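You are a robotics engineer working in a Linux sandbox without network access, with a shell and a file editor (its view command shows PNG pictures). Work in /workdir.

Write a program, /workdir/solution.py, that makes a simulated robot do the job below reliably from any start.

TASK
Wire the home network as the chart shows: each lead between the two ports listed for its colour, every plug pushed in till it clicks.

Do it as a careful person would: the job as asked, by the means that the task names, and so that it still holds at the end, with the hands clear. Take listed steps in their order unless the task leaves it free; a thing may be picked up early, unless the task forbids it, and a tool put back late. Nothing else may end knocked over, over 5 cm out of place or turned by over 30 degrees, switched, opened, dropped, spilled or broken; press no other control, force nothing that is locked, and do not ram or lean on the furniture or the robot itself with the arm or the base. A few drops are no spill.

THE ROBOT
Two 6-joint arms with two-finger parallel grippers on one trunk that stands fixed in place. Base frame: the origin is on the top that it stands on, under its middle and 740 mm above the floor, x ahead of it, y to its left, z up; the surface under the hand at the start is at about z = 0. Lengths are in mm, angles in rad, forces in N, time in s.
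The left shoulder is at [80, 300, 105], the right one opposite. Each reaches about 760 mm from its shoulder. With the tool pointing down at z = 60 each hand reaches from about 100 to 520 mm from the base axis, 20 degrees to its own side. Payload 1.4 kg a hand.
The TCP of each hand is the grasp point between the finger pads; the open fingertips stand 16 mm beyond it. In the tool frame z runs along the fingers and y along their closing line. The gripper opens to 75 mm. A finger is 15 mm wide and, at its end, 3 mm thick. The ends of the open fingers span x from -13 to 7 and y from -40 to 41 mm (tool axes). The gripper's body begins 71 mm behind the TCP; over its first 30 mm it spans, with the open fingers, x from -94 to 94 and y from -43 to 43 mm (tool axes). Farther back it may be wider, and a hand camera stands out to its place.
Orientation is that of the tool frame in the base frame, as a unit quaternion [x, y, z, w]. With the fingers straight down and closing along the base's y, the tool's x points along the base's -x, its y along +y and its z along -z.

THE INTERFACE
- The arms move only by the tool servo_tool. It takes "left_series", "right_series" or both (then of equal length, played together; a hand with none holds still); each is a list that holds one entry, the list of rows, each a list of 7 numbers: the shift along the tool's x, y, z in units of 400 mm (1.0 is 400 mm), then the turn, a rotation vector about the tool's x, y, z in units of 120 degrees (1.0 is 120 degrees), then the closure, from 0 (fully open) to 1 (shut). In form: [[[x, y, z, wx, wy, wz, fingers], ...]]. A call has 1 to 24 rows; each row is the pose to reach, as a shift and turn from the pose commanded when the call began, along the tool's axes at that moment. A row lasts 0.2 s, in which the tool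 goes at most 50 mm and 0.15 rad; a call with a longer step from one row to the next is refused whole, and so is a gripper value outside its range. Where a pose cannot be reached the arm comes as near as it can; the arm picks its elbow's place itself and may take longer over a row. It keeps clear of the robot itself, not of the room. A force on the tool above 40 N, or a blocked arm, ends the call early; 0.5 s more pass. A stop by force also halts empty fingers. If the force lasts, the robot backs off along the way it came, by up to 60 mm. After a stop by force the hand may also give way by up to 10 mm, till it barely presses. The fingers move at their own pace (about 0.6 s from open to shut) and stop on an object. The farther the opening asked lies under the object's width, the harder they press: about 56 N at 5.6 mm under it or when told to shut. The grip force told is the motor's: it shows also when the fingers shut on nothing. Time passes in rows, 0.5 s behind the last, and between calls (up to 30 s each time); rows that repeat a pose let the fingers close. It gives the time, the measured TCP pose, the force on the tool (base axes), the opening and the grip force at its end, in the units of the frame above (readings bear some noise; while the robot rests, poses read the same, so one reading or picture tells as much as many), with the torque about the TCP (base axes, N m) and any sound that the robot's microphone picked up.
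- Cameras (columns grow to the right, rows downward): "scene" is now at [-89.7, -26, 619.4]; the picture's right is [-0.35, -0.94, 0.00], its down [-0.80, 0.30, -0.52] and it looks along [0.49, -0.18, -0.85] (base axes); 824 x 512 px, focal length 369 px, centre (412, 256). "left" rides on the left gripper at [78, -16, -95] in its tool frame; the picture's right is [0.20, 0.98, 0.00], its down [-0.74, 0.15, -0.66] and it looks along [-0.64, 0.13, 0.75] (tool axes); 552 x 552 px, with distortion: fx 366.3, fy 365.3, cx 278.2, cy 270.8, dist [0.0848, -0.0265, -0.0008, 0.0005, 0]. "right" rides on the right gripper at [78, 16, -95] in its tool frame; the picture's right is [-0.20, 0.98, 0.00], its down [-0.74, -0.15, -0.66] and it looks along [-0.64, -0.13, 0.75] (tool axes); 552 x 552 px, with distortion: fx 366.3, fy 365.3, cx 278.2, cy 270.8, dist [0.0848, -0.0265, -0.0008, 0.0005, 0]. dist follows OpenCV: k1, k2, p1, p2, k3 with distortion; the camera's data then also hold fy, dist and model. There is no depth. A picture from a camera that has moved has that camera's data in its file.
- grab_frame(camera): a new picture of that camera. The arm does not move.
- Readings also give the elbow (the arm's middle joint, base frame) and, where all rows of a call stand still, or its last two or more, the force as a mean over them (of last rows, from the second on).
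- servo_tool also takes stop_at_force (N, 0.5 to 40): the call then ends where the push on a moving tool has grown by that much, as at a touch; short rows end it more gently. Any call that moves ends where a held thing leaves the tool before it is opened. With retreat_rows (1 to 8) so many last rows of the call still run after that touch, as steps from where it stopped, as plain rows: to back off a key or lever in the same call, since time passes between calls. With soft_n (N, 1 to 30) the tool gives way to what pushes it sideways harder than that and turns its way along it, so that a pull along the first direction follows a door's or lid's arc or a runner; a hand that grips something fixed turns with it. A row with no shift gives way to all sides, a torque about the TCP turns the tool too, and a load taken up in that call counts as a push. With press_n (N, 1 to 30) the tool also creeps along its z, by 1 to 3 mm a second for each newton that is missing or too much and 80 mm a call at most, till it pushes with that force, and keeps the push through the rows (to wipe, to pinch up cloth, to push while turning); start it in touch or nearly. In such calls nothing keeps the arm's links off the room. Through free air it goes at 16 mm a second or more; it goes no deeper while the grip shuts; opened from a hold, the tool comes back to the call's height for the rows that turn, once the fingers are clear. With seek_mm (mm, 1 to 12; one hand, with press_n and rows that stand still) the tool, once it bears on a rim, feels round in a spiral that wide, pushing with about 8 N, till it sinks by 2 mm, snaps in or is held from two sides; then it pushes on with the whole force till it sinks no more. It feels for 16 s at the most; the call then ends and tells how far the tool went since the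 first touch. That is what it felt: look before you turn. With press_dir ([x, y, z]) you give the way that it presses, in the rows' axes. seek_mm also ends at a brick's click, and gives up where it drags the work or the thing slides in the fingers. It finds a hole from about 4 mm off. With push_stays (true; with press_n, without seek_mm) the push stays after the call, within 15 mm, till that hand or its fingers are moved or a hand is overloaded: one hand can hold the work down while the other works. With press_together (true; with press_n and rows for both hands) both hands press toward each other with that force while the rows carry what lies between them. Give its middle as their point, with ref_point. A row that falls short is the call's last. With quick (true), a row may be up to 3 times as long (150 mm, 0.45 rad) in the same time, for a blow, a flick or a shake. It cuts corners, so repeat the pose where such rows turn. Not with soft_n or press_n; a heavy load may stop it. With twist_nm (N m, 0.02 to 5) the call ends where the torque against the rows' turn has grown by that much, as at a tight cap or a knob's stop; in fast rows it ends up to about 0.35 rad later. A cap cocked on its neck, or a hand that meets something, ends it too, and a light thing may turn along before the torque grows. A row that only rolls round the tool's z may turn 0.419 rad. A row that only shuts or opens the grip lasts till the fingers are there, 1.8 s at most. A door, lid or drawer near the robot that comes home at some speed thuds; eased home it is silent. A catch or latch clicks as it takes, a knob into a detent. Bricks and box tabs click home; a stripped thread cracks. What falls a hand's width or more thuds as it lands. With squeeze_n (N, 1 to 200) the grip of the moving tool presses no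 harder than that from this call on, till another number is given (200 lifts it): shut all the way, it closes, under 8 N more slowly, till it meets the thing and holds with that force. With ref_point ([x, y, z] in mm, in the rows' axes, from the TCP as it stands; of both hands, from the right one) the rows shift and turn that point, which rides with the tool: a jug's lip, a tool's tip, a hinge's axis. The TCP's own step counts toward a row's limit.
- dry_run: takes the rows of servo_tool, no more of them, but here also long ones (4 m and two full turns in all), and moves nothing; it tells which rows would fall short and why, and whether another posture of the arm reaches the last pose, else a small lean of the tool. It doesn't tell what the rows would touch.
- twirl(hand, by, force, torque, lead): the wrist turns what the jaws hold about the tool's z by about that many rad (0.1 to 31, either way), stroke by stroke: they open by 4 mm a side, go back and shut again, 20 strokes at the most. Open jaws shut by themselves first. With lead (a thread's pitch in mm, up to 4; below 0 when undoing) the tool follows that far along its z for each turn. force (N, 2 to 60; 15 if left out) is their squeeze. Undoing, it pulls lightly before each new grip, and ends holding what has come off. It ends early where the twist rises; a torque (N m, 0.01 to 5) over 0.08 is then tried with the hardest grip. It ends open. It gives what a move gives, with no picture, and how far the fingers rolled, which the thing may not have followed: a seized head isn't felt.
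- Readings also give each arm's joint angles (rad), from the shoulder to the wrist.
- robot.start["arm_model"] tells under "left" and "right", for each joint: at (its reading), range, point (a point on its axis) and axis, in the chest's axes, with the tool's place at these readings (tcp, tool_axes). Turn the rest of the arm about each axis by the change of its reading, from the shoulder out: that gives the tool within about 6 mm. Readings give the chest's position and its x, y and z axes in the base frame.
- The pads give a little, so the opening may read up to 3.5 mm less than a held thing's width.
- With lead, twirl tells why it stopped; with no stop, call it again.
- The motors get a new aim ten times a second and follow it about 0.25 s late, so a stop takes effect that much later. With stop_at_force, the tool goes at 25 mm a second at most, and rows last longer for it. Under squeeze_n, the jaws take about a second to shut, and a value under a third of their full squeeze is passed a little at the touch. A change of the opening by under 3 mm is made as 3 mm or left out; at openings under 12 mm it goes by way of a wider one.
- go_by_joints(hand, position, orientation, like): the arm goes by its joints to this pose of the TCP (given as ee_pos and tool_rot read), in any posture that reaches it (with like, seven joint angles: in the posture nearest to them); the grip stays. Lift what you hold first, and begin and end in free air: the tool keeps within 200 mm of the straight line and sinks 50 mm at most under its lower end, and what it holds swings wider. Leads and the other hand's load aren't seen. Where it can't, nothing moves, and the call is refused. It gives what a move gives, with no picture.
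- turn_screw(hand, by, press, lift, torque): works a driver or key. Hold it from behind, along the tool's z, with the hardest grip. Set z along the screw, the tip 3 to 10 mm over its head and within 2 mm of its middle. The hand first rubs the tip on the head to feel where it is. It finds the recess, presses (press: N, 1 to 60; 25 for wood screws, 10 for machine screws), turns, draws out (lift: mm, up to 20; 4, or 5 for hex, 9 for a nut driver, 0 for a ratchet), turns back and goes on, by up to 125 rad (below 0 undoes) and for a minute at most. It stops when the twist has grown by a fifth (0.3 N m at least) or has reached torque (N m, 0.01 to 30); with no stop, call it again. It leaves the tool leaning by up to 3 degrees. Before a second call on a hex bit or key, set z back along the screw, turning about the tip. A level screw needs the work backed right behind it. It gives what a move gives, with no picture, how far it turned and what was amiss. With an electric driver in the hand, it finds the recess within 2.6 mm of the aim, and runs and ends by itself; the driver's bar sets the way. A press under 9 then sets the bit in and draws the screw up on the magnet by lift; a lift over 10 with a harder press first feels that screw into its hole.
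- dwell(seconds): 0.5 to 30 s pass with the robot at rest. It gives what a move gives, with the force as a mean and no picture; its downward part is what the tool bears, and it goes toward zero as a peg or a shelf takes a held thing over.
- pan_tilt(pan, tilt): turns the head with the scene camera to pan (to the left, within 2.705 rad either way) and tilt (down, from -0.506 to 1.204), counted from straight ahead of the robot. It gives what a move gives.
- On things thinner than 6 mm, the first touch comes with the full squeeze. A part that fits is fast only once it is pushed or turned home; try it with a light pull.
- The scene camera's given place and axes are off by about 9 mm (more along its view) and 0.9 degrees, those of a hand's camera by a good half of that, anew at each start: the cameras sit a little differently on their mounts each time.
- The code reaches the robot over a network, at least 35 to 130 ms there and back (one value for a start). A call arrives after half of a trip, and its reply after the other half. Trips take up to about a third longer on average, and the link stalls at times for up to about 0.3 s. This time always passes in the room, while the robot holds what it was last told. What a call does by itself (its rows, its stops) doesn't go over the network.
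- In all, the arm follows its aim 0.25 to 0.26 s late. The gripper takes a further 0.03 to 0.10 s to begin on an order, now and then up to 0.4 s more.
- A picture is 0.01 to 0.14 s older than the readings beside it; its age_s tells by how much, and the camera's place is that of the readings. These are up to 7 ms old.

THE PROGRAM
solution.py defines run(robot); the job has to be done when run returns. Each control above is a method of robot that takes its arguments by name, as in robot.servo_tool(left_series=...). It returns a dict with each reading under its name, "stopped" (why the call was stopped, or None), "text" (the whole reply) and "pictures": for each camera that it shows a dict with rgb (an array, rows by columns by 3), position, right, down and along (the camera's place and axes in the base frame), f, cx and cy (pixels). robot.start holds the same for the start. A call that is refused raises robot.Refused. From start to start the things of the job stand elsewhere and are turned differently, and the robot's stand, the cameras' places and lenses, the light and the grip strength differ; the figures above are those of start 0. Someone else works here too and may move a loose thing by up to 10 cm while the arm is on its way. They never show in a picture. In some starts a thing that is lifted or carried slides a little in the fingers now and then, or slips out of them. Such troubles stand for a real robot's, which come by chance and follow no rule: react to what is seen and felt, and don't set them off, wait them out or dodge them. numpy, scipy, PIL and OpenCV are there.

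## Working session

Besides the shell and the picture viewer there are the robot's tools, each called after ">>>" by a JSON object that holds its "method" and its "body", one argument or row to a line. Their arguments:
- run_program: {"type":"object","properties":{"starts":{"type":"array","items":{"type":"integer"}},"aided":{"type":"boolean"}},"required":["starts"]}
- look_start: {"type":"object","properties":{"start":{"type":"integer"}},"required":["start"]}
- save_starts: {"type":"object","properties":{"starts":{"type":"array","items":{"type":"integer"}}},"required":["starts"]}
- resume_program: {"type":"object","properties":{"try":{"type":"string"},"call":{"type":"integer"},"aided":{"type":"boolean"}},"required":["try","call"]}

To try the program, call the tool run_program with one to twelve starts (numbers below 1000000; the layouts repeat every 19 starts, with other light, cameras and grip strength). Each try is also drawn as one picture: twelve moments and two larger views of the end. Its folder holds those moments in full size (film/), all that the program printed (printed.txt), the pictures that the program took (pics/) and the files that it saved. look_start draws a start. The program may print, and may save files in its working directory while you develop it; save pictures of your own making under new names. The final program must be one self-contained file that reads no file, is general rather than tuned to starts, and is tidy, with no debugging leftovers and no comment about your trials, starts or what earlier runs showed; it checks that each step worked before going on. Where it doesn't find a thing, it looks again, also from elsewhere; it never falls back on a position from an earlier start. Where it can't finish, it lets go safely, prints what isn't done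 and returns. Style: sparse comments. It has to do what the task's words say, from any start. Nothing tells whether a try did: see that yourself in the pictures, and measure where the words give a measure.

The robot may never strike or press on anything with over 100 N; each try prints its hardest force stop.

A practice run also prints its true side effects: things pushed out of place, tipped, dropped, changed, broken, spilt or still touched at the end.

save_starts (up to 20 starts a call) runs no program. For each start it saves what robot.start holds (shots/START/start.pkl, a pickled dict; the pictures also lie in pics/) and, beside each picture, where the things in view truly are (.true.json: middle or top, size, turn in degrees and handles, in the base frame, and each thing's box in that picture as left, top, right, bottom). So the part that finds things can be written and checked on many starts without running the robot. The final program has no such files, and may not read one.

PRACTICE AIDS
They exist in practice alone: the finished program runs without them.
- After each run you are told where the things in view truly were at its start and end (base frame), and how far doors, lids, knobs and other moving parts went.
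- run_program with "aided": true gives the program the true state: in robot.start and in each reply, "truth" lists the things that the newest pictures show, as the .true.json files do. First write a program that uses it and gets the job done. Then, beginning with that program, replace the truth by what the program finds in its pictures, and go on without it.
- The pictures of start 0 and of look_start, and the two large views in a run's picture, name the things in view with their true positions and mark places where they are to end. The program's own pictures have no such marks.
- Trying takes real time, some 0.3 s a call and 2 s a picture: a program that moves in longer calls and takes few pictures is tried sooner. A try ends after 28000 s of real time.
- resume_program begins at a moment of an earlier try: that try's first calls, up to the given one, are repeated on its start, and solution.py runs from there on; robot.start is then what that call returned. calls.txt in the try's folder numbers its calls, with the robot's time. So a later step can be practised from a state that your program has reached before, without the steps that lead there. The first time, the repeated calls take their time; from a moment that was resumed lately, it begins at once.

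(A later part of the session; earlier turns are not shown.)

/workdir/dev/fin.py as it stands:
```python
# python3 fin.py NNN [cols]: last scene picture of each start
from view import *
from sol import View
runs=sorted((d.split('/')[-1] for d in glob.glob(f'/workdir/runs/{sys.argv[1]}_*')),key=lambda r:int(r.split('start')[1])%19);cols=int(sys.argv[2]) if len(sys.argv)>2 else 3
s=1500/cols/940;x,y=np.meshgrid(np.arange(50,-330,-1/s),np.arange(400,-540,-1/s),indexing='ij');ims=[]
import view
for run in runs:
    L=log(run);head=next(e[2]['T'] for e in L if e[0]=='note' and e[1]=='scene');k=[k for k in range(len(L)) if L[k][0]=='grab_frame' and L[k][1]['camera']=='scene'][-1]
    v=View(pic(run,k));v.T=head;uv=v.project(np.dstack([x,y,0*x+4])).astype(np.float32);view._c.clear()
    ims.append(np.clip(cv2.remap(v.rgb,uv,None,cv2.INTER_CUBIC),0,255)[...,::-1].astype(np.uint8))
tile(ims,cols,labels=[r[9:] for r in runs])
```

```bash
cd /workdir; cat src/e_kin.py src/f_arm.py; cat dev/har.py dev/su.py dev/tr.sh dev/mis.sh
```

```text
# ---------------------------------------------------------------- kinematics

JOINTS = [0, 1, 3, 4, 5, 6]


class Chain:
    def __init__(self, model, chest):
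        self.at = np.array(model["at"])[JOINTS]
        self.points = np.array(model["point"])[JOINTS] + chest
        self.axes = unit(np.array(model["axis"])[JOINTS])
        self.limits = np.array(model["range"])[JOINTS]
        self.tool = pose(Rotation.from_matrix(np.array(model["tool_axes"]).T).as_matrix(), model["tcp"] + chest)

    def forward(self, q):
        """The tool's pose and the Jacobian at the TCP."""
        T, axes, points = np.eye(4), [], []
        for axis, point, angle in zip(self.axes, self.points, q - self.at):
            axes.append(T[:3, :3] @ axis)
            points.append(carry(T, point))
            rot = cv2.Rodrigues(axis * angle)[0]
            T = T @ pose(rot, point - rot @ point)
        T = T @ self.tool
        axes = np.array(axes)
        return T, np.vstack([np.cross(axes, T[:3, 3] - np.array(points)).T, axes.T])

    def inverse(self, T, q, zeros):
        """The joint angles for a pose, and how far they fall short of it."""
        scale = np.array([1, 1, 1, 60, 60, 60.0])
        for _ in range(50):
            now, J = self.forward(q + zeros)
            miss = scale * np.r_[T[:3, 3] - now[:3, 3], Rotation.from_matrix(T[:3, :3] @ now[:3, :3].T).as_rotvec()]
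            if np.linalg.norm(miss) < 0.01:
                break
            J = J * scale[:, None]
            step = np.linalg.solve(J.T @ J + 20 * np.eye(6), J.T @ miss)
            J = J * (q != np.where(step < 0, *self.limits.T))
            step = np.linalg.solve(J.T @ J + 20 * np.eye(6), J.T @ miss)
            if np.abs(step).max() < 1e-5:
                break
            q = np.clip(q + step * min(1, 0.4 / np.abs(step).max()), *self.limits.T)
        return q, np.linalg.norm(miss)


# ---------------------------------------------------------------- an arm

# How far friction and weight hold each joint off its aim, and the joints' springs (N mm a rad).
LAG = np.array([6.5, 17, 16, 15, 15, 14]) * 1e-3
SAG = np.array([0, 2.5, 2.5, 0, 0, 0]) * 1e-3
SHAKE = LAG * [1, 1, -1, -1, 1, 1]
STIFFNESS = np.array([80, 80, 80, 11, 11, 11]) * 1e3
OPEN = 75.0
DOWN = pose(np.diag([-1.0, 1.0, -1.0]))
# Spreads of the base's place, the joints' zeros, the tool's place and a part that changes from pose to pose.
DOUBT = np.r_[14, 8, 3, 0.005, 0.005, 0.025, [0.035] * 6, [1.0] * 3, [0.008] * 3, [1.3] * 3, [0.005] * 3]
PLAY = np.r_[[0.7] * 3, [0.003] * 3]
STRAIN = np.r_[[2.0] * 3, [0.008] * 3]
# Points of the hand, each with the distance that it must keep from the post under the shoulder.
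HULL = np.array([(-25, 0, -52, 181), (96, 22, -108, 115), (-74, 0, -83, 123), (50, 0, -130, 127)])


class Mishap(Exception):
    """A step that did not work."""


def hand_pose(position, yaw=0.0, tilt=0.0):
    """The tool with its fingers leaning forward by tilt."""
    return shift(*position) @ turn(yaw, -tilt) @ DOWN


class Arm:
    """Moves the fingers to poses in the row frame, and learns from the ports where they truly are."""

    def __init__(self, robot, side, base, plugged):
        self.robot, self.side, self.base, self.plugged = robot, side, base, plugged
        self.chain = Chain(robot.start["arm_model"][side], np.array(robot.start["chest position"]))
        self.note(robot.start)
        self.aim, self.adrift = self.q.copy(), True
        self.opening, self.clicked, self.stopped = OPEN, False, False
        self.held, self.colour = None, None
        self.told_mount = inv(self.chain.forward(self.q)[0]) @ View(robot.start["pictures"][side]).told
        self.mount = self.told_mount
        self.error, self.doubt = np.zeros(24), np.diag(DOUBT ** 2)
        self.sighted_at = self.tool()

    def note(self, reply):
        self.width = reply[self.side + "_width"]
        q = np.array(reply[self.side + "_joint angles"])[JOINTS]
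        T, J = self.chain.forward(q)
        miss = np.array(reply[self.side + "_ee_pos"]) - T[:3, 3]
        self.q = q + J[:3].T @ np.linalg.solve(J[:3] @ J[:3].T + 1e4 * np.eye(3), miss)

    def listen(self, reply):
        self.clicked |= any(sound in str(reply.get("heard")) for sound in ("snap", "click"))

    def tool(self, q=None, error=None):
        q, e = self.q if q is None else q, self.error if error is None else error
        return twist(e[:6]) @ self.base @ self.chain.forward(q + e[6:12])[0] @ twist(e[12:18] + e[18:])

    def joints(self, tool, near=None):
        """The readings at which the fingers are at this pose, and how far they fall short."""
        e = self.error
        T = inv(twist(e[:6]) @ self.base) @ tool @ inv(twist(e[12:18] + e[18:]))
        return self.chain.inverse(T, self.q if near is None else near, e[6:12])

    def reaches(self, tool, spare=0.04):
        """Whether the arm can take this pose, with so much to spare in its joints and clear of the robot's posts."""
        q, short = self.joints(tool, self.chain.at)
        room = np.minimum(q - self.chain.limits[:, 0], self.chain.limits[:, 1] - q).min()
        x, y, z = carry(self.chain.forward(q)[0], HULL[:, :3] * (1, np.sign(self.told_mount[1, 3]), 1)).T
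        shoulder = np.linalg.norm([x - 27, y - self.chain.points[0, 1], np.maximum(z - 73, 0)], axis=0)
        return short < 0.5 and room > spare and (np.minimum(shoulder, np.hypot(x + 12, y) + 56) > HULL[:, 3]).all()

    def rows(self, aims):
        origin, closure = inv(self.chain.forward(self.aim)[0]), float(np.clip(1 - self.opening / OPEN, 0, 1))
        units = [400] * 3 + [120 * DEG] * 3
        return [[*map(float, untwist(origin @ self.chain.forward(q)[0]) / units), closure] for q in aims]

    def align(self):
        """Tells the arm its aim outright. Rows count from that aim, which is not known after a call that fell short."""
        T = self.chain.forward(self.aim)[0]
        with suppress(self.robot.Refused):
            reply = self.robot.go_by_joints(hand=self.side, position=T[:3, 3].tolist(), like=np.insert(self.aim, 2, 0).tolist(),
                                            orientation=Rotation.from_matrix(T[:3, :3]).as_quat().tolist())
            self.note(reply)
            self.listen(reply)
            self.adrift = bool(reply["stopped"])

    def play(self, aims):
        """Sends joint aims as rows, in as many calls as they need. False if a call was stopped."""
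        while aims:
            if self.adrift:
                self.align()
            aims = self.spaced(aims)
            part, aims = aims[:24], aims[24:]
            try:
                reply = self.robot.servo_tool(**{self.side + "_series": [self.rows(part)]})
            except self.robot.Refused as refusal:
                raise Mishap("a move was refused") from refusal
            self.note(reply)
            self.listen(reply)
            self.aim = part[-1]
            if reply["stopped"] or "out of reach" in reply["text"]:
                self.aim, self.adrift = self.q.copy(), True
            if reply["stopped"]:
                self.stopped = True
                return False
        return True

    def path(self, *legs):
        """Joint aims for straight legs, each a pose and its mm a row, leading each joint by what its friction takes.

        Gives the aims, and the angles that the joints should then have.
        """
        here, q = self.tool(), self.q
        lead = np.clip(self.aim - q + SAG, -LAG, LAG)
        aims, run = [], np.zeros(6)
        for target, pace in legs:
            way, spin = target[:3, 3] - here[:3, 3], untwist(inv(here) @ target)[3:]
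            count = int(max(np.linalg.norm(way) / pace, np.linalg.norm(spin) / min(0.09, pace / 200))) + 1
            for k in np.arange(1, count + 1) / count:
                tool = shift(*k * way) @ here @ twist(np.r_[0, 0, 0, k * spin])
                step, short = self.joints(tool, q)
                if short > 0.5:
                    step, short = min((step, short), self.joints(tool, self.chain.at), key=lambda pair: pair[1])
                if short > (15 if k == 1 and target is legs[-1][0] else 40):
                    raise Mishap("out of reach")
                run = np.where(run * (step - q) < 0, 0, run) + step - q
                lead = np.where(np.abs(run) > 0.002, np.sign(run) * LAG, lead)
                aims.append(np.clip(step + lead - SAG, *self.chain.limits.T))
                q = step
            here = target
        return aims, q

    def move(self, *targets, pace=30.0, rest=2, settle=False):
        """Goes through these poses. To settle, a fading shake lets the joints slip to the middle of their friction's band."""
        aims, q = self.path(*[(target, pace) for target in targets])
        if not settle:
            self.play(aims + aims[-1:] * rest)
            return
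        shake = [q - SAG + SHAKE * a * (-1) ** k for k, a in enumerate(np.linspace(1.9, 0.7, 8))] + [q - SAG]
        if self.play(aims + shake) and np.linalg.norm((self.tool() - self.tool(q))[:3, 3]) > 3.5:
            self.adrift = True
            self.play(shake)

    def bearing(self, q, wrench):
        """How far the aims lie off the angles q for the held plug to press with this force and torque at its nose."""
        T, J = self.chain.forward(q + self.error[6:12])
        nose = T[:3, :3] @ self.held[:3]
        force, torque = nose[:, :3] @ wrench[:3], nose[:, :3] @ wrench[3:]
        return J.T @ np.r_[force, np.cross(nose[:, 3], force) + torque] / STIFFNESS

    def spaced(self, aims):
        """The aims with more between them where a row would be too long."""
        out, last = [], self.aim
        for q in aims:
            d = untwist(inv(self.chain.forward(last)[0]) @ self.chain.forward(q)[0])
            count = int(max(np.linalg.norm(d[:3]) / 45, np.linalg.norm(d[3:]) / 0.135)) + 1
            out += [last + (q - last) * (k + 1) / count for k in range(count)]
            last = q
        return out

    def grip(self, opening, rows=3):
        self.opening = opening
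        self.play([self.aim] * rows)

    def picture(self):
        reply = self.robot.grab_frame(camera=self.side)
        self.listen(reply)
        view = View(reply["pictures"][self.side])
        view.T = self.tool() @ self.mount
        hide_fingers(view, self.mount, self.width)
        balance(view)
        return view

    def look(self, learn=True):
        """A picture from the hand, placed by the ports where they show."""
        view = self.picture()
        view.behind_hand = view.hidden.copy()
        for port, colour in self.plugged.items():
            hide_plug(view, colour, seat(port, shape_of(colour).nose[0]))
        clear = view.hidden.copy()
        if self.held is not None:
            hide_plug(view, self.colour, self.tool() @ self.held)
        view.placed = self.sight(view, learn)
        view.hidden = clear
        return view

    def expect(self):
        """How the errors show in the tool's pose, and the spread of that pose."""
        here = self.tool()
        keep = np.r_[np.ones(18), [np.exp(-np.linalg.norm(here[:3, 3] - self.sighted_at[:3, 3]) / 120)] * 6]
        self.error = self.error * keep
        self.doubt = self.doubt * np.outer(keep, keep) + np.diag((1 - keep ** 2) * DOUBT ** 2)
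        self.sighted_at = here = self.tool()
        H = np.array([untwist(inv(here) @ self.tool(error=self.error + 1e-5 * e)) / 1e-5 for e in np.eye(24)]).T
        return H, H @ self.doubt @ H.T + np.diag(PLAY ** 2)

    def sight(self, view, learn=True, start=None):
        """Sets the view's pose by the ports that it shows, and learns from that unless the arm is strained."""
        H, spread = self.expect()
        view.T = self.tool() @ self.mount
        loose = spread if learn else spread + np.diag(STRAIN ** 2)
        T, info, ports, cases = fit_row(view, view.T if start is None else start, view.T, loose, inv(self.mount),
                                        [4, 3, 2, 1.5], 13 if start is None else 4)
        if ports.sum() < max(8, 0.45 * len(ports)) or ports.sum() + cases.sum() < 24:
            return False
        if learn:
            gain = self.doubt @ H.T @ np.linalg.inv(spread)
            self.error = self.error + gain @ untwist(inv(self.tool()) @ T @ inv(self.mount))
            self.doubt = self.doubt - gain @ (spread - np.linalg.inv(info)) @ gain.T
        view.T = T
        return True
"""dev harness: logs calls of the skills."""
import sys,functools,pickle,time
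sys.path.insert(0,'/workdir/dev')
import sol
from sol import *
from trace_ import Proxy,Handover
R=[None];OUT=[None];depth=[0]
def f6(T): return np.r_[T[:3,3],angles(T)/DEG]
def short(a):
    if isinstance(a,np.ndarray):
        if a.shape==(4,4): return '<'+' '.join('%.1f'%v for v in f6(a)[:3])+' | '+' '.join('%.0f'%v for v in f6(a)[3:])+'>'
        if a.dtype==bool: return f'{a.sum()}/{len(a)}'
        if a.size<10: return '['+' '.join('%.2f'%v for v in a.ravel())+']'
        return '.'
    if a is ANYWHERE: return 'ANY'
    if isinstance(a,(list,tuple)): return '('+','.join(short(x) for x in a[:6])+')'
    if isinstance(a,dict): return '{'+','.join(f'{short(k)}:{short(v)}' for k,v in a.items())+'}'
    if isinstance(a,Arm): return a.side[0].upper()
    if isinstance(a,(float,np.floating)): return '%.2f'%a
    if isinstance(a,(str,int,bool,np.bool_,np.integer)) or a is None: return str(a)
    return '.'
_t=[0]
def CLOCK(t):
    _t[0]=(t or {}).get('clock',_t[0]);return _t[0]
def say(*a):
    r=R[0];t=getattr(r,'last',None) if 'last' in r.__dict__ else None
    print('%4d %4.0f'%(r.n-1,CLOCK(t)),' '*depth[0],*a,file=OUT[0],flush=True)
def watch(owner,name,enter=True,after=None,args=True):
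    f=getattr(owner,name)
    @functools.wraps(f)
    def g(*a,**k):
        s=name+(' '+' '.join(short(x) for x in a if short(x)!='.') if args else '')
        if enter: say(s)
        depth[0]+=1
        try: r=f(*a,**k)
        except Mishap as e:
            depth[0]-=1;say(name,'MISHAP',e);raise
        depth[0]-=1
        x=after(r,*a,**k) if after else ''
        if x is not None and (not enter or r is not None or x): say((name if enter else s),'->',short(r),x)
        return r
    setattr(owner,name,g)
def fit_note(r,view,colour,*a,**k):
    R[0].put(('plug',getattr(view,'k',0),dict(T=view.T,P=r[0],colour=colour)))
def after_play(r,a,aims):
    reply=R[0].last;t=reply['text']
    if not r: return 'STOP '+str(reply['stopped'])[:150]
    if 'out of reach' in t: return 'SHORT '+t[max(0,t.find('short')-80):][:200].replace('\n',' ')
    if reply.get('heard') and reply['heard']!='snap': return 'heard '+str(reply['heard'])
def after_look(v,arm,learn=True):
    R[0].put(('note',v.k,dict(T=v.T,mount=arm.mount,width=arm.width,side=arm.side,placed=v.placed,held=arm.held,tool=arm.tool())))
    return None if v.placed else 'NOT PLACED'
def after_picture(v,arm): v.k=R[0].n-1
def start(robot,**k):
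    R[0]=robot=Proxy(robot,**k);OUT[0]=open('trace.txt','w')
    watch(Arm,'play',False,after_play,False);watch(sol,'fit_plug',False,fit_note,False)
    watch(Surroundings,'fingers',False,lambda r,s,*a:'COVERED' if s.covered else '',False)
    watch(Arm,'look',False,after_look);watch(Arm,'picture',False,after_picture);watch(Arm,'align',False,lambda r,a:'REFUSED' if a.adrift else '')
    watch(Hand,'shut',False,lambda r,a:'w %.1f'%a.width)
    held=lambda r,a,*x,**k:'held '+short(turn(0,-TILT)@DOWN@shift(-5,0,-16)@a.held) if a.held is not None else ''
    watch(Hand,'pick');watch(Hand,'refit',False,held);watch(sol,'latch_up',False,None,False);watch(Job,'latch_side');watch(Hand,'flank');watch(Hand,'descend',False,lambda r,*a:None if r else 'LANDED',False)
    for n in('lay','plug_in','push_home','roll'): watch(Hand,n)
    watch(Hand,'rock',False,lambda r,a,*x,**k:str(np.round((a.aim-a.q)[3]*1000))+' snap'*a.clicked)
    watch(Hand,'offset',False);watch(sol,'shortfall',False,lambda r,v,*a:'k=%d'%v.k)
    for n in('locate','move_plug','clear','plug_end','turn_over','inspect','mend','put_down'): watch(Job,n)
    def seen(r,job): robot.put(('note','scene',dict(T=job.head,k=robot.n-1,base=job.base)));return 'k=%d'%(robot.n-2)
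    watch(Job,'overview',False,seen);watch(Job,'landing',False)
    for n in EXTRA: watch(*n)
    return robot
EXTRA=[]
def main(robot,act=None,**k):
    robot=start(robot,**k);job=None
    try:
        job=Job(robot)
        try: (act or Job.run)(job)
        except Handover:
            print('TIME LIMIT')
            for h in job.hands:
                if h.held is not None: h.let_go(h.width+10)
        job.overview()
    finally:
        if job: print('plugged',len(job.plugged),'failures',{k:v for k,v in job.failures.items() if v},'cpu %.0f'%time.process_time(),'clock %.0f'%_t[0])
# python3 su.py RUN [from] [count] [colour]: one line per pick; runs of clean insertions are folded
import sys,re,glob
run=sys.argv[1];a=int(sys.argv[2]) if len(sys.argv)>2 else 0;n=int(sys.argv[3]) if len(sys.argv)>3 else 40;only=sys.argv[4] if len(sys.argv)>4 else None
def P(s):
    v=[float(x) for x in s.replace('|','').split()];return '<%.0f %.0f %.0f|%.0f %.0f>'%tuple(v[:5])
out=[];cur=None;prev=False
for l in open(glob.glob(f'/workdir/runs/{run}*')[0]+'/trace.txt'):
    w=l.split()
    if len(w)<3 or not w[0].isdigit(): continue
    k=int(w[0]);m=re.findall(r'<(.*?)>',l)
    if 'MISHAP' in l:
        if not prev and out: out[-1]+=' !!'+w[2]+':'+l.split('MISHAP')[1].strip().replace('the ','').replace('plug ','')[:16]
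        prev=True;continue
    prev=False
    if w[2]=='pick' and w[3] in 'LR':
        h=re.search(r'\(([-\d.]+),([-\d.]+)\)',l).groups()
        out.append(f'{k} {w[4]} {w[3]} {P(m[0])}'+(' light' if float(h[0])<.3 else '')+(' h%.0f'%(float(h[1])*57.3) if float(h[1]) else '')+(' ANY' if 'ANY' in l else ''))
    elif not out: continue
    elif w[2]=='fingers':
        v=w[4].strip('()').split(',');out[-1]+=(' at%s'%v[0] if v[0]!='0' else '')+(' shallow' if v[1]!='0' else '')+(' room%.1f'%float(v[4]) if float(v[4])<4 else '')+(' COV' if 'COV' in l else '')
    elif 'LANDED' in l: out[-1]+=' L'
    elif w[2]=='shut': out[-1]+=' w'+w[-1]
    elif w[2]=='pick' and w[3]=='->' and w[4]!='0': out[-1]+=' '+['','SIDE','INV'][int(w[4])]
    elif w[2] in('lay','roll') and w[3] in 'LR': out[-1]+=f' {w[2]}{P(m[-1])}'
    elif w[2]=='plug_in' and w[3] in 'LR': out[-1]+=' > '+w[4][:2]+w[5][:3]
    elif w[2]=='rock': out[-1]+='*' if 'snap' in l else '.'
    elif w[2]=='push_home' and w[3] in 'LR': out[-1]+=' push'
    elif w[2]=='flank' and w[3]=='->': out[-1]+=' flank'+w[4]
    elif w[2]=='mend' and 'MIS' not in l: out[-1]+=' MEND '+w[3][:2]+w[4][:3]
    elif w[2]=='play' and 'STOP' in l: out[-1]+=' STOP'
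    elif w[2]=='play' and 'heard' in l: out[-1]+=' ('+l.split('heard')[1].strip()[:14]+')'
    elif w[2]=='shortfall' and w[7] not in('0.00','None') and float(w[7])>1.5: out[-1]+=f' short:{w[4][:2]}{w[5][:3]}={w[7]}'
res=[]
for o in out:
    if int(o.split()[0])<a or only and only not in o: continue
    g=re.fullmatch(r'(\d+) (\w+) [LR] <[^>]*>(?: h\S+| at\S+| COV| ANY)* w\S+ (?:> (\w+)\.*\*|(lay)<[^>]*>)',o)
    if g and not only:
        s=g[2][:3]+'>'+(g[3] or 'lay')
        if res and res[-1].startswith('ok'): res[-1]+=' '+s
        else: res.append('ok '+g[1]+' '+s)
    else: res.append(o)
print('\n'.join(res[:n]))
# sh dev/tr.sh RUN [from] [count] [width]
grep -v -E "overview|offset|rock.*[0-9] $| locate [a-z]*$|clear|landing|latch_up|refit|pick -> 0|inspect|plug_end|move_plug MIS|turn_over MIS|regain|shortfall.*(0\.00|None)" /workdir/runs/$1/trace.txt | awk -v a=${2:-0} '$1>=a' | head -${3:-60} | sed -E 's/ +/ /g; s/\.[0-9] / /g; s/\(0.52,0.00\)//; s/descend -> False //; s/-> None //' | cut -c1-${4:-150}
# sh dev/mis.sh NNN : innermost mishaps per start
for d in /workdir/runs/$1_*; do echo "${d##*start}: $(awk '/MISHAP/{if(!p){s=$0;sub(/^ *[0-9]+ +[0-9]+ +/,"",s);sub(/ MISHAP/,":",s);print s};p=1;next}{p=0}' $d/trace.txt | sort | uniq -c | sort -rn | awk '{$1=$1};1' | tr '\n' ';') LANDED $(grep -c LANDED $d/trace.txt) moves $(grep -c ' lay [LR]' $d/trace.txt)"; done
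```

```bash
cd /workdir; cat src/a_geom.py src/d_plugs.py
```

```text
"""Wires the home network: nine leads, each between the two ports that the chart lists.

Lengths are in mm. Poses are 4x4 matrices. The row frame stands on the table under the middle
of the switch's face: x into the devices, y to the left, z up. A plug's frame is at the tip of
its nose: x the way it points, z toward its latch.
"""
from contextlib import contextmanager, suppress

import cv2
import numpy as np
from scipy.ndimage import gaussian_filter1d
from scipy.spatial.transform import Rotation

CHART = {
    "red": ("modem LAN", "firewall WAN"),
    "yellow": ("firewall LAN", "switch 1"),
    "green": ("switch 3", "panel B"),
    "orange": ("switch 4", "panel A"),
    "blue": ("switch 5", "panel D"),
    "pink": ("switch 6", "panel E"),
    "purple": ("switch 7", "panel C"),
    "teal": ("switch 8", "server LAN"),
    "black": ("server USB", "backup USB"),
}

# The equipment: each port's y, and each device's left and right y, height and colour.
PORTS = {
    "modem LAN": 289.8, "firewall WAN": 215.4, "firewall LAN": 179.1,
    **{f"switch {i + 1}": 109.2 - 31.2 * i for i in range(8)},
    **{f"panel {c}": -173.0 - 31.2 * i for i, c in enumerate("ABCDE")},
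    "server LAN": -360.8, "server USB": -397.1, "backup USB": -467.8,
}
DEVICES = {
    "modem": (322.8, 256.0, 54.4, (215, 215, 215)),
    "firewall": (245.9, 147.9, 54.4, (190, 35, 35)),
    "switch": (137.7, -138.0, 54.3, (30, 70, 160)),
    "panel": (-148.3, -322.6, 54.3, (30, 30, 32)),
    "server": (-332.9, -425.0, 83.2, (115, 120, 128)),
    "backup": (-435.6, -499.0, 54.1, (200, 200, 205)),
}
PORT_Z = 27.5
PORT_FRAME = (18.7, 16.8)
PORT_HOLE = {False: (13.0, 9.0), True: (13.1, 5.5)}

DEG = np.pi / 180


def unit(v):
    v = np.asarray(v, float)
    return v / np.maximum(np.linalg.norm(v, axis=-1, keepdims=True), 1e-12)


def pose(rot=None, pos=(0, 0, 0)):
    T = np.eye(4)
    if rot is not None:
        T[:3, :3] = rot
    T[:3, 3] = pos
    return T


def shift(x=0.0, y=0.0, z=0.0):
    return pose(None, (x, y, z))


def twist(v):
    """The pose of a six-vector: shift, then rotation vector."""
    return pose(cv2.Rodrigues(np.asarray(v[3:6], float))[0], v[:3])


def untwist(T):
    return np.r_[T[:3, 3], Rotation.from_matrix(T[:3, :3]).as_rotvec()]


def turn(yaw=0.0, pitch=0.0, roll=0.0):
    return pose(Rotation.from_euler("ZYX", [yaw, pitch, roll]).as_matrix())


def angles(T):
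    return Rotation.from_matrix(T[:3, :3]).as_euler("ZYX")


def inv(T):
    return pose(T[:3, :3].T, -T[:3, :3].T @ T[:3, 3])


def carry(T, points):
    return np.asarray(points, float) @ T[:3, :3].T + T[:3, 3]


def wrap(a):
    return (a + np.pi) % (2 * np.pi) - np.pi


def sample(image, uv):
    flat = np.asarray(uv, np.float32).reshape(-1, uv.shape[-2], 2)
    out = cv2.remap(image, flat, None, cv2.INTER_LINEAR, borderMode=cv2.BORDER_REPLICATE)
    return out.reshape(uv.shape[:-1] + image.shape[2:])


class View:
    """A picture, turned upright, with its lens and the camera's pose in the frame in use."""

    def __init__(self, picture):
        self.rgb = np.asarray(picture["rgb"])
        self.size = np.array(self.rgb.shape[1::-1])
        self.focal = np.array([picture["f"], picture.get("fy", picture["f"])], float)
        self.centre = np.array([picture["cx"], picture["cy"]], float)
        self.dist = np.array(picture.get("dist", np.zeros(5)), float)
        axes = np.array([picture["right"], picture["down"], picture["along"]], float).T
        self.on_hand = "dist" in picture
        if self.on_hand:
            self.rgb = self.rgb[::-1, ::-1]
            self.centre = self.size - 1 - self.centre
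            self.dist = self.dist * [1, 1, -1, -1, 1]
            axes = axes * [-1, -1, 1]
        self.rgb = np.ascontiguousarray(self.rgb, np.float32)
        self.told = pose(Rotation.from_matrix(axes).as_matrix(), picture["position"])
        self.T = self.told
        self.hidden = np.zeros(self.rgb.shape[:2], np.uint8)

    def pixels(self, X):
        depth = np.maximum(X[..., 2], 1.0)
        x, y = X[..., 0] / depth, X[..., 1] / depth
        k1, k2, p1, p2, k3 = self.dist
        r2 = np.minimum(x * x + y * y, 1.6)
        gain = 1 + r2 * (k1 + r2 * (k2 + r2 * k3))
        u = x * gain + 2 * p1 * x * y + p2 * (r2 + 2 * x * x)
        v = y * gain + 2 * p2 * x * y + p1 * (r2 + 2 * y * y)
        return np.stack([u, v], -1) * self.focal + self.centre

    def project(self, points):
        return self.pixels(carry(inv(self.T), points))

    def on_plane(self, uv, z):
        K = np.array([[self.focal[0], 0, self.centre[0]], [0, self.focal[1], self.centre[1]], [0, 0, 1]])
        xy = cv2.undistortPoints(np.asarray(uv, float).reshape(-1, 1, 2), K, self.dist)[:, 0]
        rays = np.c_[xy, np.ones(len(xy))] @ self.T[:3, :3].T
        return self.T[:3, 3] + rays * ((z - self.T[2, 3]) / np.minimum(rays[:, 2], -1e-3))[:, None]

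    def shows(self, uv, margin=3):
        inside = ((uv > margin) & (uv < self.size - 1 - margin)).all(-1)
        at = np.clip(np.round(uv), 0, self.size - 1).astype(int)
        return inside & (self.hidden[at[..., 1], at[..., 0]] == 0)

    def hide(self, X):
        """Marks what lies behind the hull of these points, given in the camera's frame."""
        if X[:, 2].min() > 10:
            hull = cv2.convexHull(np.round(np.clip(self.pixels(X), -4000, 4000)).astype(np.int32))
            cv2.fillConvexPoly(self.hidden, hull, 1)
            cv2.polylines(self.hidden, [hull], True, 1, 2)


# ---------------------------------------------------------------- plugs in a picture

TABLE_COLOUR = np.array([130, 163, 188], np.float32)
# Each lead's hue, how far it may be off (degrees), and its least saturation.
HUES = {
    "red": (0, 13, 0.45), "orange": (28, 12, 0.42), "yellow": (54, 14, 0.38), "green": (135, 25, 0.35),
    "teal": (182, 14, 0.48), "blue": (219, 16, 0.56), "purple": (272, 24, 0.33), "pink": (326, 21, 0.17),
}


class Shape:
    """A plug's nose and body, each as length, width and height, and its length with the boot."""

    def __init__(self, nose, body, length):
        self.nose, self.body, self.length = np.array(nose), np.array(body), length
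        self.back = -nose[0] - body[0]
        self.nose_box = np.array([[-nose[0], -nose[1] / 2, -nose[2] / 2], [0, nose[1] / 2, nose[2] / 2]])
        self.body_box = np.array([[self.back, -body[1] / 2, -body[2] / 2], [-nose[0], body[1] / 2, body[2] / 2]])
        self.boot_box = np.array([[-length - 20, -4.0, -3.6], [self.back - 0.5, 4.0, 3.6]])
        self.rest = body[2] / 2


NETWORK = Shape((13.0, 11.7, 8.0), (23.6, 14.0, 12.0), 49.0)
USB = Shape((8.1, 11.8, 4.5), (23.7, 15.8, 8.9), 45.0)
NOSE, BODY, GLEAM = range(3)
LYING = (4, 4, 2.5, 0.06, 0.04, 0.15)
FINE = (4, 3, 2, 1.5)


def shape_of(colour):
    return USB if colour == "black" else NETWORK


def ramp(value, low, high):
    return np.clip((value - low) / (high - low), 0, 1)


def balance(view):
    """Finds the gains that give the table its known colour, and each pixel's brightness against its surroundings."""
    v, u = np.mgrid[10:view.size[1]:8, 10:view.size[0]:8].reshape(2, -1)
    spot = view.on_plane(np.c_[u, v], 0)
    rgb = view.rgb[v, u]
    ratio = rgb[:, 2] / (rgb[:, 0] + 1)
    table = ((spot[:, 0] < -5) & (spot[:, 0] > -400) & (spot[:, 1] > -500) & (spot[:, 1] < 420) & (view.hidden[v, u] == 0)
             & (ratio > 1.12) & (ratio < 2.1) & (rgb[:, 1] > 55))
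    view.gain = TABLE_COLOUR / np.median(rgb[table], 0) if table.sum() > 30 else np.ones(3, np.float32)
    light = np.minimum(view.rgb[..., 2] * view.gain[2], 195).astype(np.float32)
    size = 71 if view.on_hand else 17
    around = cv2.morphologyEx(cv2.blur(light, (3, 3)), cv2.MORPH_CLOSE, np.ones((size, size), np.uint8))
    view.shade = (light / (around + 1)).astype(np.float32)


def tones(view, uv):
    """Hue, saturation, brightness and shade, with the table's colour as the standard."""
    full = 253 * view.gain.min()
    rgb = np.minimum(sample(view.rgb, uv) * view.gain, full).astype(np.float32)
    # Glaring pink has more red than the picture holds.
    rgb[..., 0] += np.clip(2 * (rgb[..., 2] - rgb[..., 1]), 0, 45) * ramp(rgb[..., 0] / full, 0.97, 0.995)
    hsv = cv2.cvtColor(rgb.reshape(1, -1, 3), cv2.COLOR_RGB2HSV).reshape(rgb.shape)
    return (*np.moveaxis(hsv, -1, 0), sample(view.shade, uv))


def like_lead(colour, tone, shaded=False):
    """How much a tone is that of a lead. In the shade, the table's light shifts the hues that are far from its own."""
    hue, saturation, value, shade = tone
    if colour == "black":
        return ramp(shade, 0.6, 0.46) * ramp(saturation * value, 32, 22) * ramp(value, 125, 100)
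    middle, spread, least = HUES[colour]
    if shaded:
        spread = np.clip(0.42 * abs((middle - 25) % 360 - 180), spread, 2.6 * spread)
    off = np.abs((hue - middle + 180) % 360 - 180)
    return ramp(off, spread + 3, spread - 3) * ramp(saturation, least - 0.06, least + 0.06) * ramp(value, 30, 50)


def like_nose(tone):
    _, saturation, value, _ = tone
    return ramp(saturation, 0.27, 0.17) * ramp(value, 100, 140) * (1 - like_lead("pink", tone))


def behind(points, eye, box):
    with np.errstate(divide="ignore", invalid="ignore"):
        a, b = (box[:, None] - points) / (eye - points)
    return np.maximum(np.minimum(a, b).max(1), 0) < np.maximum(a, b).min(1)


def box_outline(box, eye, radius, kind):
    """The silhouette of a box with rounded edges, seen from eye."""
    o = Outline()
    low, high = box[0] + radius, box[1] - radius
    for a in range(3):
        b, c = (a + 1) % 3, (a + 2) % 3
        for sb in (-1, 1):
            for sc in (-1, 1):
                start = low.copy()
                start[b], start[c] = (high if sb > 0 else low)[b], (high if sc > 0 else low)[c]
                if ((eye - start)[b] * sb > 0) == ((eye - start)[c] * sc > 0):
                    continue
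                out = unit(np.cross(np.eye(3)[a], eye - start))
                out *= np.sign(out[b] * sb + out[c] * sc)
                span = np.eye(3)[a] * (high - low)
                o.line(start + radius * out, start + radius * out + span, out, kind, 10 if a == 0 else 8 if a == 1 else 5)
    return o.array()


def plug_outline(shape, T):
    eye = inv(T)[:3, 3]
    body = box_outline(shape.body_box, eye, 1.0, BODY)
    body = body[~behind(body[:, :3], eye, shape.boot_box)]
    if shape is NETWORK:
        nose = box_outline(shape.nose_box, eye, 0.0, NOSE)
        latch = (body[:, 0] > -shape.nose[0] - 1.5) & (np.abs(body[:, 1]) < 3) & (body[:, 2] > 0)
        return np.vstack([nose[~behind(nose[:, :3], eye, shape.body_box + [[-0.5], [0.5]])], body[~latch]])
    # A black side that is seen at a low angle mirrors the table, and the top's rear edge gleams.
    _, wide, high = shape.body_box[1]
    low = (np.abs(body[:, 3]) > 0.9) & (body[:, 2] < 0) & (abs(eye[1]) < 0.4 * np.linalg.norm(eye))
    body[low, 2], body[low, 10] = high - 1.2, 0.9
    gleam = Outline()
    gleam.line((shape.back + 0.4, -wide, high - 0.2), (shape.back + 0.4, wide, high - 0.2), (1, 0, 1), GLEAM, 8, 0.7)
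    return np.vstack([body, gleam.array()]) if eye[0] < shape.back else body


def plug_response(colour):
    def respond(view, uv, kind):
        rgb = sample(view.rgb, uv) * view.gain
        if colour == "black":
            light = np.log(rgb.mean(-1) + 20)
            ridge = smooth(light) - np.maximum(np.roll(smooth(light), 5, 1), np.roll(smooth(light), -5, 1))
            dark = np.roll(smooth(light), 4, 1) < np.percentile(light, 15) + 0.35
            return np.where((kind == BODY)[:, None], slope(light) * dark / 0.025, ridge / 0.04)
        change = slope(rgb)
        tone = tones(view, uv)
        lead, nose = like_lead(colour, tone, True), like_nose(tone)
        body = np.linalg.norm(change, axis=-1) * (smooth(np.roll(lead, 4, 1) * (1 - np.roll(lead, -4, 1))) > 0.25)
        tip = -change.sum(-1) / 1.7 * (smooth(np.roll(nose, 4, 1)) > 0.25)
        return np.where((kind == BODY)[:, None], body, tip) / 6

    return respond


def smooth(values):
    return gaussian_filter1d(values, 1.5, axis=1, mode="nearest")


def fit_plug(view, colour, start, prior, sigma, reaches, search=0):
    """Refines a plug's pose in the view's frame. Gives the pose, its information and which edge points fit."""
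    shape, respond, back = shape_of(colour), plug_response(colour), inv(view.T)
    T = back @ start
    if search:
        T = best_shift(view, T, plug_outline(shape, T), respond, search)
    T, info, _, good = fit_outline(view, T, lambda T: plug_outline(shape, T), respond, back @ prior, sigma, reaches,
                                   shift(-22))
    return view.T @ T, info, good


def grounded(view, colour, plug, floor=0.0):
    """One picture tells a plug's distance poorly. Where it seems to be about on the table or under it, it is on it."""
    rest = floor + shape_of(colour).rest
    if middle_of(plug)[2] > rest + 1.5:
        return plug
    nose, rear = view.on_plane(view.project(carry(plug, [(-4, 0, 0), (-40, 0, 0)])), rest)
    return shift(*view.on_plane(view.project(middle_of(plug)), rest)[0]) @ turn(np.arctan2(*(nose - rear)[1::-1])) @ shift(22)


def fit_lying(view, colour, plug):
    """Fits a loose plug near this pose. Cords may prop up its rear, its nose or all of it, or tip it over."""
    shape = shape_of(colour)
    plug, _, good = fit_plug(view, colour, plug, plug, LYING, (6,) + FINE, 18)
    best = (1.15 * good.sum(), plug, good)
    lies = [(0, 6, 0), (10, 2.5, 0), (20, 6, 0), (10, 8, 0), (-10, 3, 0), (30, 9, 0), (0, 13, 0)]
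    lies += [(0, 4, 45), (0, 4, -45)] + [(0, 4, 90)] * (shape is USB)
    for pitch, rise, roll in lies if good.sum() < 0.8 * len(good) else []:
        middle = view.on_plane(view.project(middle_of(plug)), shape.rest + rise)[0]
        T = shift(*middle) @ turn(heading(plug), pitch * DEG, roll * DEG) @ shift(22)
        T, _, good = fit_plug(view, colour, T, T, LYING, (6,) + FINE, 24)
        best = max(best, (good.sum() / (1.1 if roll else 1), T @ turn(0, 0, -roll * DEG), good), key=lambda fit: fit[0])
    return grounded(view, colour, best[1]), best[2]


def plug_probes(shape):
    """Spots in and around a lying plug: its body, boot and nose, and the space beside them and ahead."""
    def grid(xs, ys, z):
        return np.array([(x, y, z) for x in xs for y in ys], float)

    nose, wide = shape.nose[0], shape.body[1] / 2
    return [grid(np.linspace(shape.back + 2, -nose - 2, 5), (2.2 - wide, 0, wide - 2.2), 1),
            grid(np.linspace(-shape.length - 3, shape.back - 4, 5), (0,), 0),
            grid(np.linspace(-0.55 * nose, -1.5, 3), (-3, 0, 3), 1.5),
            grid(np.linspace(shape.back + 2, -2, 6), (-wide - 4.5, wide + 4.5), 0),
            grid(shape.back - np.array([7, 10, 13]), (-7, 7), 0),
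            grid((5, 8, 11), (-2, 0, 2), 0)]


def plug_scores(view, colour, spots):
    """How much a plug seems to lie at each of these (x, y, z, yaw) of its nose."""
    means = []
    c, s = np.cos(spots[:, 3:]), np.sin(spots[:, 3:])
    for k, p in enumerate(plug_probes(shape_of(colour))):
        points = spots[:, None, :3] + np.dstack([c * p[:, 0] - s * p[:, 1], s * p[:, 0] + c * p[:, 1], 0 * c + p[:, 2]])
        uv = view.project(points)
        tone, seen = tones(view, uv), view.shows(uv)
        lead, white = like_lead(colour, tone), like_nose(tone) * (colour != "black")
        like = lead if k < 2 else white if k == 2 else 1 - np.maximum(lead, 0.6 * white)
        if colour == "black" and k:
            eye = view.T[:3, 3]
            seen &= (points[..., 0] - eye[0]) * eye[2] / (eye[2] - points[..., 2]) + eye[0] < -3
        means.append(np.where(seen, like, 0.3 if k < 3 else 0.8).mean(1) * (k != 1 or points[..., 0].max(1) < -4))
    body, boot, nose, beside, neck, ahead = means
    if colour == "black":
        return body ** 2 * (0.05 + 0.95 * boot) * (0.2 + 0.8 * beside) * (0.4 + 0.6 * neck) * (0.2 + 0.8 * ahead ** 2)
    return body * (0.1 + 0.9 * nose) * (0.55 + 0.45 * boot) * (0.25 + 0.75 * beside) * (0.7 + 0.3 * neck) * (0.7 + 0.3 * ahead)


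def find_plugs(view, colour, area, thorough):
    """The plugs of a colour that lie in an area (x from, x to, y from, y to), each with its score."""
    shape, least = shape_of(colour), (0.45 if colour == "black" else 0.22) * (0.65 if thorough else 1)
    x, y = np.meshgrid(np.arange(area[0], min(area[1], -4), 1.5), np.arange(area[2], area[3], 1.5), indexing="ij")
    if min(x.shape) < 3:
        return []
    uv = view.project(np.dstack([x, y, 0 * x + shape.rest]))
    lead = (like_lead(colour, tones(view, uv)) * view.shows(uv)).astype(np.float32)
    thick = cv2.GaussianBlur(lead, (0, 0), 3.5)
    rough = []
    for _ in range(24 if thorough else 12):
        _, top, _, (j, i) = cv2.minMaxLoc(thick)
        if top < 0.42:
            break
        cv2.circle(thick, (j, i), 7, 0, -1)
        best = np.array([x[i, j], y[i, j], 0.0])
        for steps in [(np.arange(-6, 7, 3), np.arange(-6, 7, 3), np.arange(-180, 180, 12) * DEG),
                      (np.arange(-2, 3), np.arange(-2, 3), np.arange(-9, 10, 3) * DEG)]:
            trials = best + np.array(np.meshgrid(*steps)).reshape(3, -1).T
            reach = shape.nose[0] + shape.body[0] / 2
            spots = np.c_[trials[:, 0] + reach * np.cos(trials[:, 2]), trials[:, 1] + reach * np.sin(trials[:, 2]),
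                          np.full(len(trials), shape.rest), trials[:, 2]]
            scores = plug_scores(view, colour, spots)
            near = scores >= 0.98 * scores.max()
            k = scores.argmax()
            near &= np.abs(trials[:, 2] - trials[k, 2]) < 0.4
            best, spot = trials[near].mean(0), spots[near].mean(0)
        if scores[k] > least and spot[0] < 8 and (shape is NETWORK or best[0] < -14):
            rough.append((scores[k], shift(*spot[:3]) @ turn(spot[3])))
    if not view.on_hand:
        return distinct([(score / 2, T) for score, T in rough], 11)
    found = []
    for score, T in distinct(rough, 2):
        fitted, _, good = fit_plug(view, colour, T, T, LYING, FINE, 5)
        sure = ramp(good.sum() / max(len(good), 36), 0.35, 0.75)
        found.append((score ** 0.5 * (0.2 + 0.8 * sure), fitted if sure > 0.3 else T))
        if thorough and sure < 0.9 and len(found) < 10:
            fitted, good = fit_lying(view, colour, T)
            score = plug_scores(view, colour, np.array([[*fitted[:3, 3], heading(fitted)]]))[0]
            found.append((score ** 0.5 * ramp(good.sum() / max(len(good), 36), 0.25, 0.72), fitted))
    return distinct(found, 11)


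def distinct(found, gap):
    kept = []
    for score, T in sorted(found, key=lambda pair: -pair[0]):
        if all(np.linalg.norm(middle_of(T) - middle_of(other)) > gap for _, other in kept):
            kept.append((score, T))
    return kept


def grid_on(plug, xs, ys, z):
    x, y = np.meshgrid(xs, ys, indexing="ij")
    return carry(plug, np.dstack([x, y, 0 * x + z]))


def latch_up(view, plug):
    """Above 1 where a latch shows on top, as a bump in the body's front edge and as a short bar behind that."""
    x, y = np.arange(-32, -5, 0.25), np.arange(-6, 6.1, 0.25)
    rgb = np.log(sample(view.rgb, view.project(grid_on(plug, x, y, NETWORK.rest))) + 20)
    light = rgb.max(-1)
    paling = gaussian_filter1d(gaussian_filter1d(rgb.min(-1) - light / 2, 2, axis=0, order=1), 2, axis=1)
    weight = np.maximum(paling, 0) ** 3 * (np.abs(x + 13) < 3.5)[:, None] + 1e-15
    front = x @ weight / weight.sum(0)
    ridge = (gaussian_filter1d(light, 2, axis=0) - gaussian_filter1d(light, 8, axis=0))[np.abs(x + 24.2) < 2.2]
    middles = np.array([-0.75, -0.25, 0.25, 0.75])[:, None]
    inner, outer = np.abs(y - middles) < 1.4, np.abs(np.abs(y - middles) - 3.7) < 0.7
    contrast = inner / inner.sum(1)[:, None] - outer / outer.sum(1)[:, None]
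    return np.clip((contrast @ front).max() / 0.55, 0, 2) + min(np.abs(contrast @ ridge.T).max() / 0.07, 2)


def latch_aside(view, plug):
    """Above 0 where the latch's long edge shows on a face that is seen askance."""
    x, y = np.arange(-34, -13, 0.25), np.arange(-6, 6.1, 0.2)
    light = np.log(sample(view.rgb, view.project(grid_on(plug, x, y, NETWORK.rest))).max(-1) + 20)
    step = light[np.abs(x + 19) < 4.2].mean(0) - light[np.abs(x + 30.5) < 3.6].mean(0)
    ridge = gaussian_filter1d(step, 1.5) - gaussian_filter1d(step, 6)
    return min(np.abs(ridge[np.abs(y) < 3.5]).max() / 0.015, 3) - 1


def shortfall(view, colour, port):
    """How far the plug in a port is from home: 0 if that cannot be made out, None if no plug is there."""
    shape = shape_of(colour)
    starts = [seat(port, shape.nose[0] - short) for short in (0, 3, 6)]
    fits = [fit_plug(view, colour, T, T, (4, 0.7, 0.5, 0.01, 0.02, 0.03), FINE) for T in starts]
    plug, _, good = max(fits, key=lambda fit: fit[2].sum())
    uv = view.project(carry(plug, plug_probes(shape)[0]))
    if (view.shows(uv) & (like_lead(colour, tones(view, uv)) < 0.3)).mean() > 0.75:
        return None
    return shape.nose[0] - plug[0, 3] if good.sum() > 18 else 0.0


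def heading(plug):
    return np.arctan2(plug[1, 0], plug[0, 0])


def middle_of(plug):
    return carry(plug, (-22, 0, 0))


def seat(port, depth):
    """A plug's pose at this depth in a port."""
    return shift(depth, PORTS[port], PORT_Z + 0.4)


def corners(box):
    return np.array([(x, y, z) for x in box[:, 0] for y in box[:, 1] for z in box[:, 2]])


def hide_plug(view, colour, plug):
    shape = shape_of(colour)
    for box in (shape.body_box, shape.boot_box):
        view.hide(carry(inv(view.T) @ plug, corners(box)))


def clutter(view, points, colours):
    """Whether a lead of these colours shows at each of these points."""
    uv = view.project(points)
    tone = tones(view, uv)
    like = [like_nose(tone) if colour == "white" else like_lead(colour, tone) for colour in colours]
    return (np.max(like, 0) > 0.5) & view.shows(uv)


def disc(radius):
    return cv2.getStructuringElement(cv2.MORPH_ELLIPSE, (2 * radius + 1,) * 2)
```

```bash
cd /workdir/dev; sh mis.sh 037; grep -h STOP ../runs/037_*/trace.txt | cut -c1-200 | head -30; echo; grep -c STOP ../runs/037_*/trace.txt; python3 fin.py 037 3
```

```text
58: 13 pick: no room for the fingers;6 pick: the grip missed;2 move_plug: the plug is out of reach;1 descend: the fingers met something; LANDED 3 moves 31
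59: 5 pick: no room for the fingers;4 pick: the grip missed;2 pick: the plug does not show well;1 turn_over: no room to roll the plug;1 plug_in: the plug missed its port;1 plug_in: no click;1 move_plug: the plug is out of reach;1 mend: no click;1 fingers: no room for the fingers;1 descend: the fingers met something; LANDED 7 moves 14
61: 3 pick: no room for the fingers;1 pick: the grip missed; LANDED 3 moves 14
62:  LANDED 1 moves 6
66: 14 fingers: no room for the fingers;7 locate: no plug in sight;2 pick: no room for the fingers;1 pick: the grip missed; LANDED 0 moves 11
68: 3 pick: no room for the fingers; LANDED 0 moves 14
69: 12 pick: no room for the fingers;4 pick: the grip missed;2 plug_in: the plug missed its port;1 plug_in: the plug has shifted between the fingers; LANDED 3 moves 26
71: 5 pick: the grip missed;4 pick: no room for the fingers;2 plug_in: the plug missed its port;1 lay: the plug slipped; LANDED 0 moves 23
72: 15 pick: no room for the fingers;8 pick: the grip missed;3 fingers: no room for the fingers;1 plug_in: the plug has shifted between the fingers;1 descend: the fingers met something; LANDED 1 moves 27
73: 12 pick: the plug is not there;11 plug_in: the plug missed its port;4 plug_in: the plug has shifted between the fingers;4 pick: no room for the fingers;3 pick: the plug does not show well;3 pick: the grip missed;3 locate: no plug in sight;1 plug_in: the arm was stopped;1 pick: the arm was stopped; LANDED 2 moves 24
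74: 7 pick: no room for the fingers;1 push_home: the arm was stopped; LANDED 6 moves 17
75: 4 pick: no room for the fingers;1 plug_in: the plug missed its port;1 pick: the plug does not show well;1 pick: the grip missed; LANDED 0 moves 24
1073  692      play -> False STOP stopped in row 1 (right hand): the force on the tool passed its limit at 40 N (the readings are from after the stop); the commanded pose is now the me
2207  988      play -> False STOP stopped in row 1 (right hand): the force on the tool passed its limit at 40 N (the readings are from after the stop); the commanded pose is now the me
2888 1532   play -> False STOP stopped in row 10 (right hand): the held thing left the tool; the commanded pose is now the measured one
1752  911    play -> False STOP stopped in row 1 (right hand): the force on the tool passed its limit at 40 N (the readings are from after the stop); the commanded pose is now the me
 927  478      play -> False STOP stopped in row 4 (right hand): the force on the tool passed its limit at 175 N (the readings are from after the stop); the commanded pose is now the m
1060  829   play -> False STOP stopped in row 9 (right hand): the force on the tool passed its limit at 46 N (the readings are from after the stop); the commanded pose is now the me
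1062  831    play -> False STOP stopped in row 7 (right hand): the force on the tool passed its limit at 40 N (the readings are from after the stop); the commanded pose is now the me
1195  975      play -> False STOP stopped in row 1 (right hand): the force on the tool passed its limit at 47 N (the readings are from after the stop); the commanded pose is now the me
3185 1815     play -> False STOP stopped in row 7 (right hand): the arm was blocked; the commanded pose is now the measured one
3296 1918    play -> False STOP stopped in row 22 (right hand): the force on the tool passed its limit at 40 N (the readings are from after the stop) (hand on the other arm); the com
 794  543     play -> False STOP stopped in row 14 (right hand): the held thing left the tool; the commanded pose is now the measured one

../runs/037_start58/trace.txt:1
../runs/037_start59/trace.txt:2
../runs/037_start61/trace.txt:0
../runs/037_start62/trace.txt:0
../runs/037_start66/trace.txt:1
../runs/037_start68/trace.txt:0
../runs/037_start69/trace.txt:1
../runs/037_start71/trace.txt:3
../runs/037_start72/trace.txt:0
../runs/037_start73/trace.txt:2
../runs/037_start74/trace.txt:1
../runs/037_start75/trace.txt:0
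```

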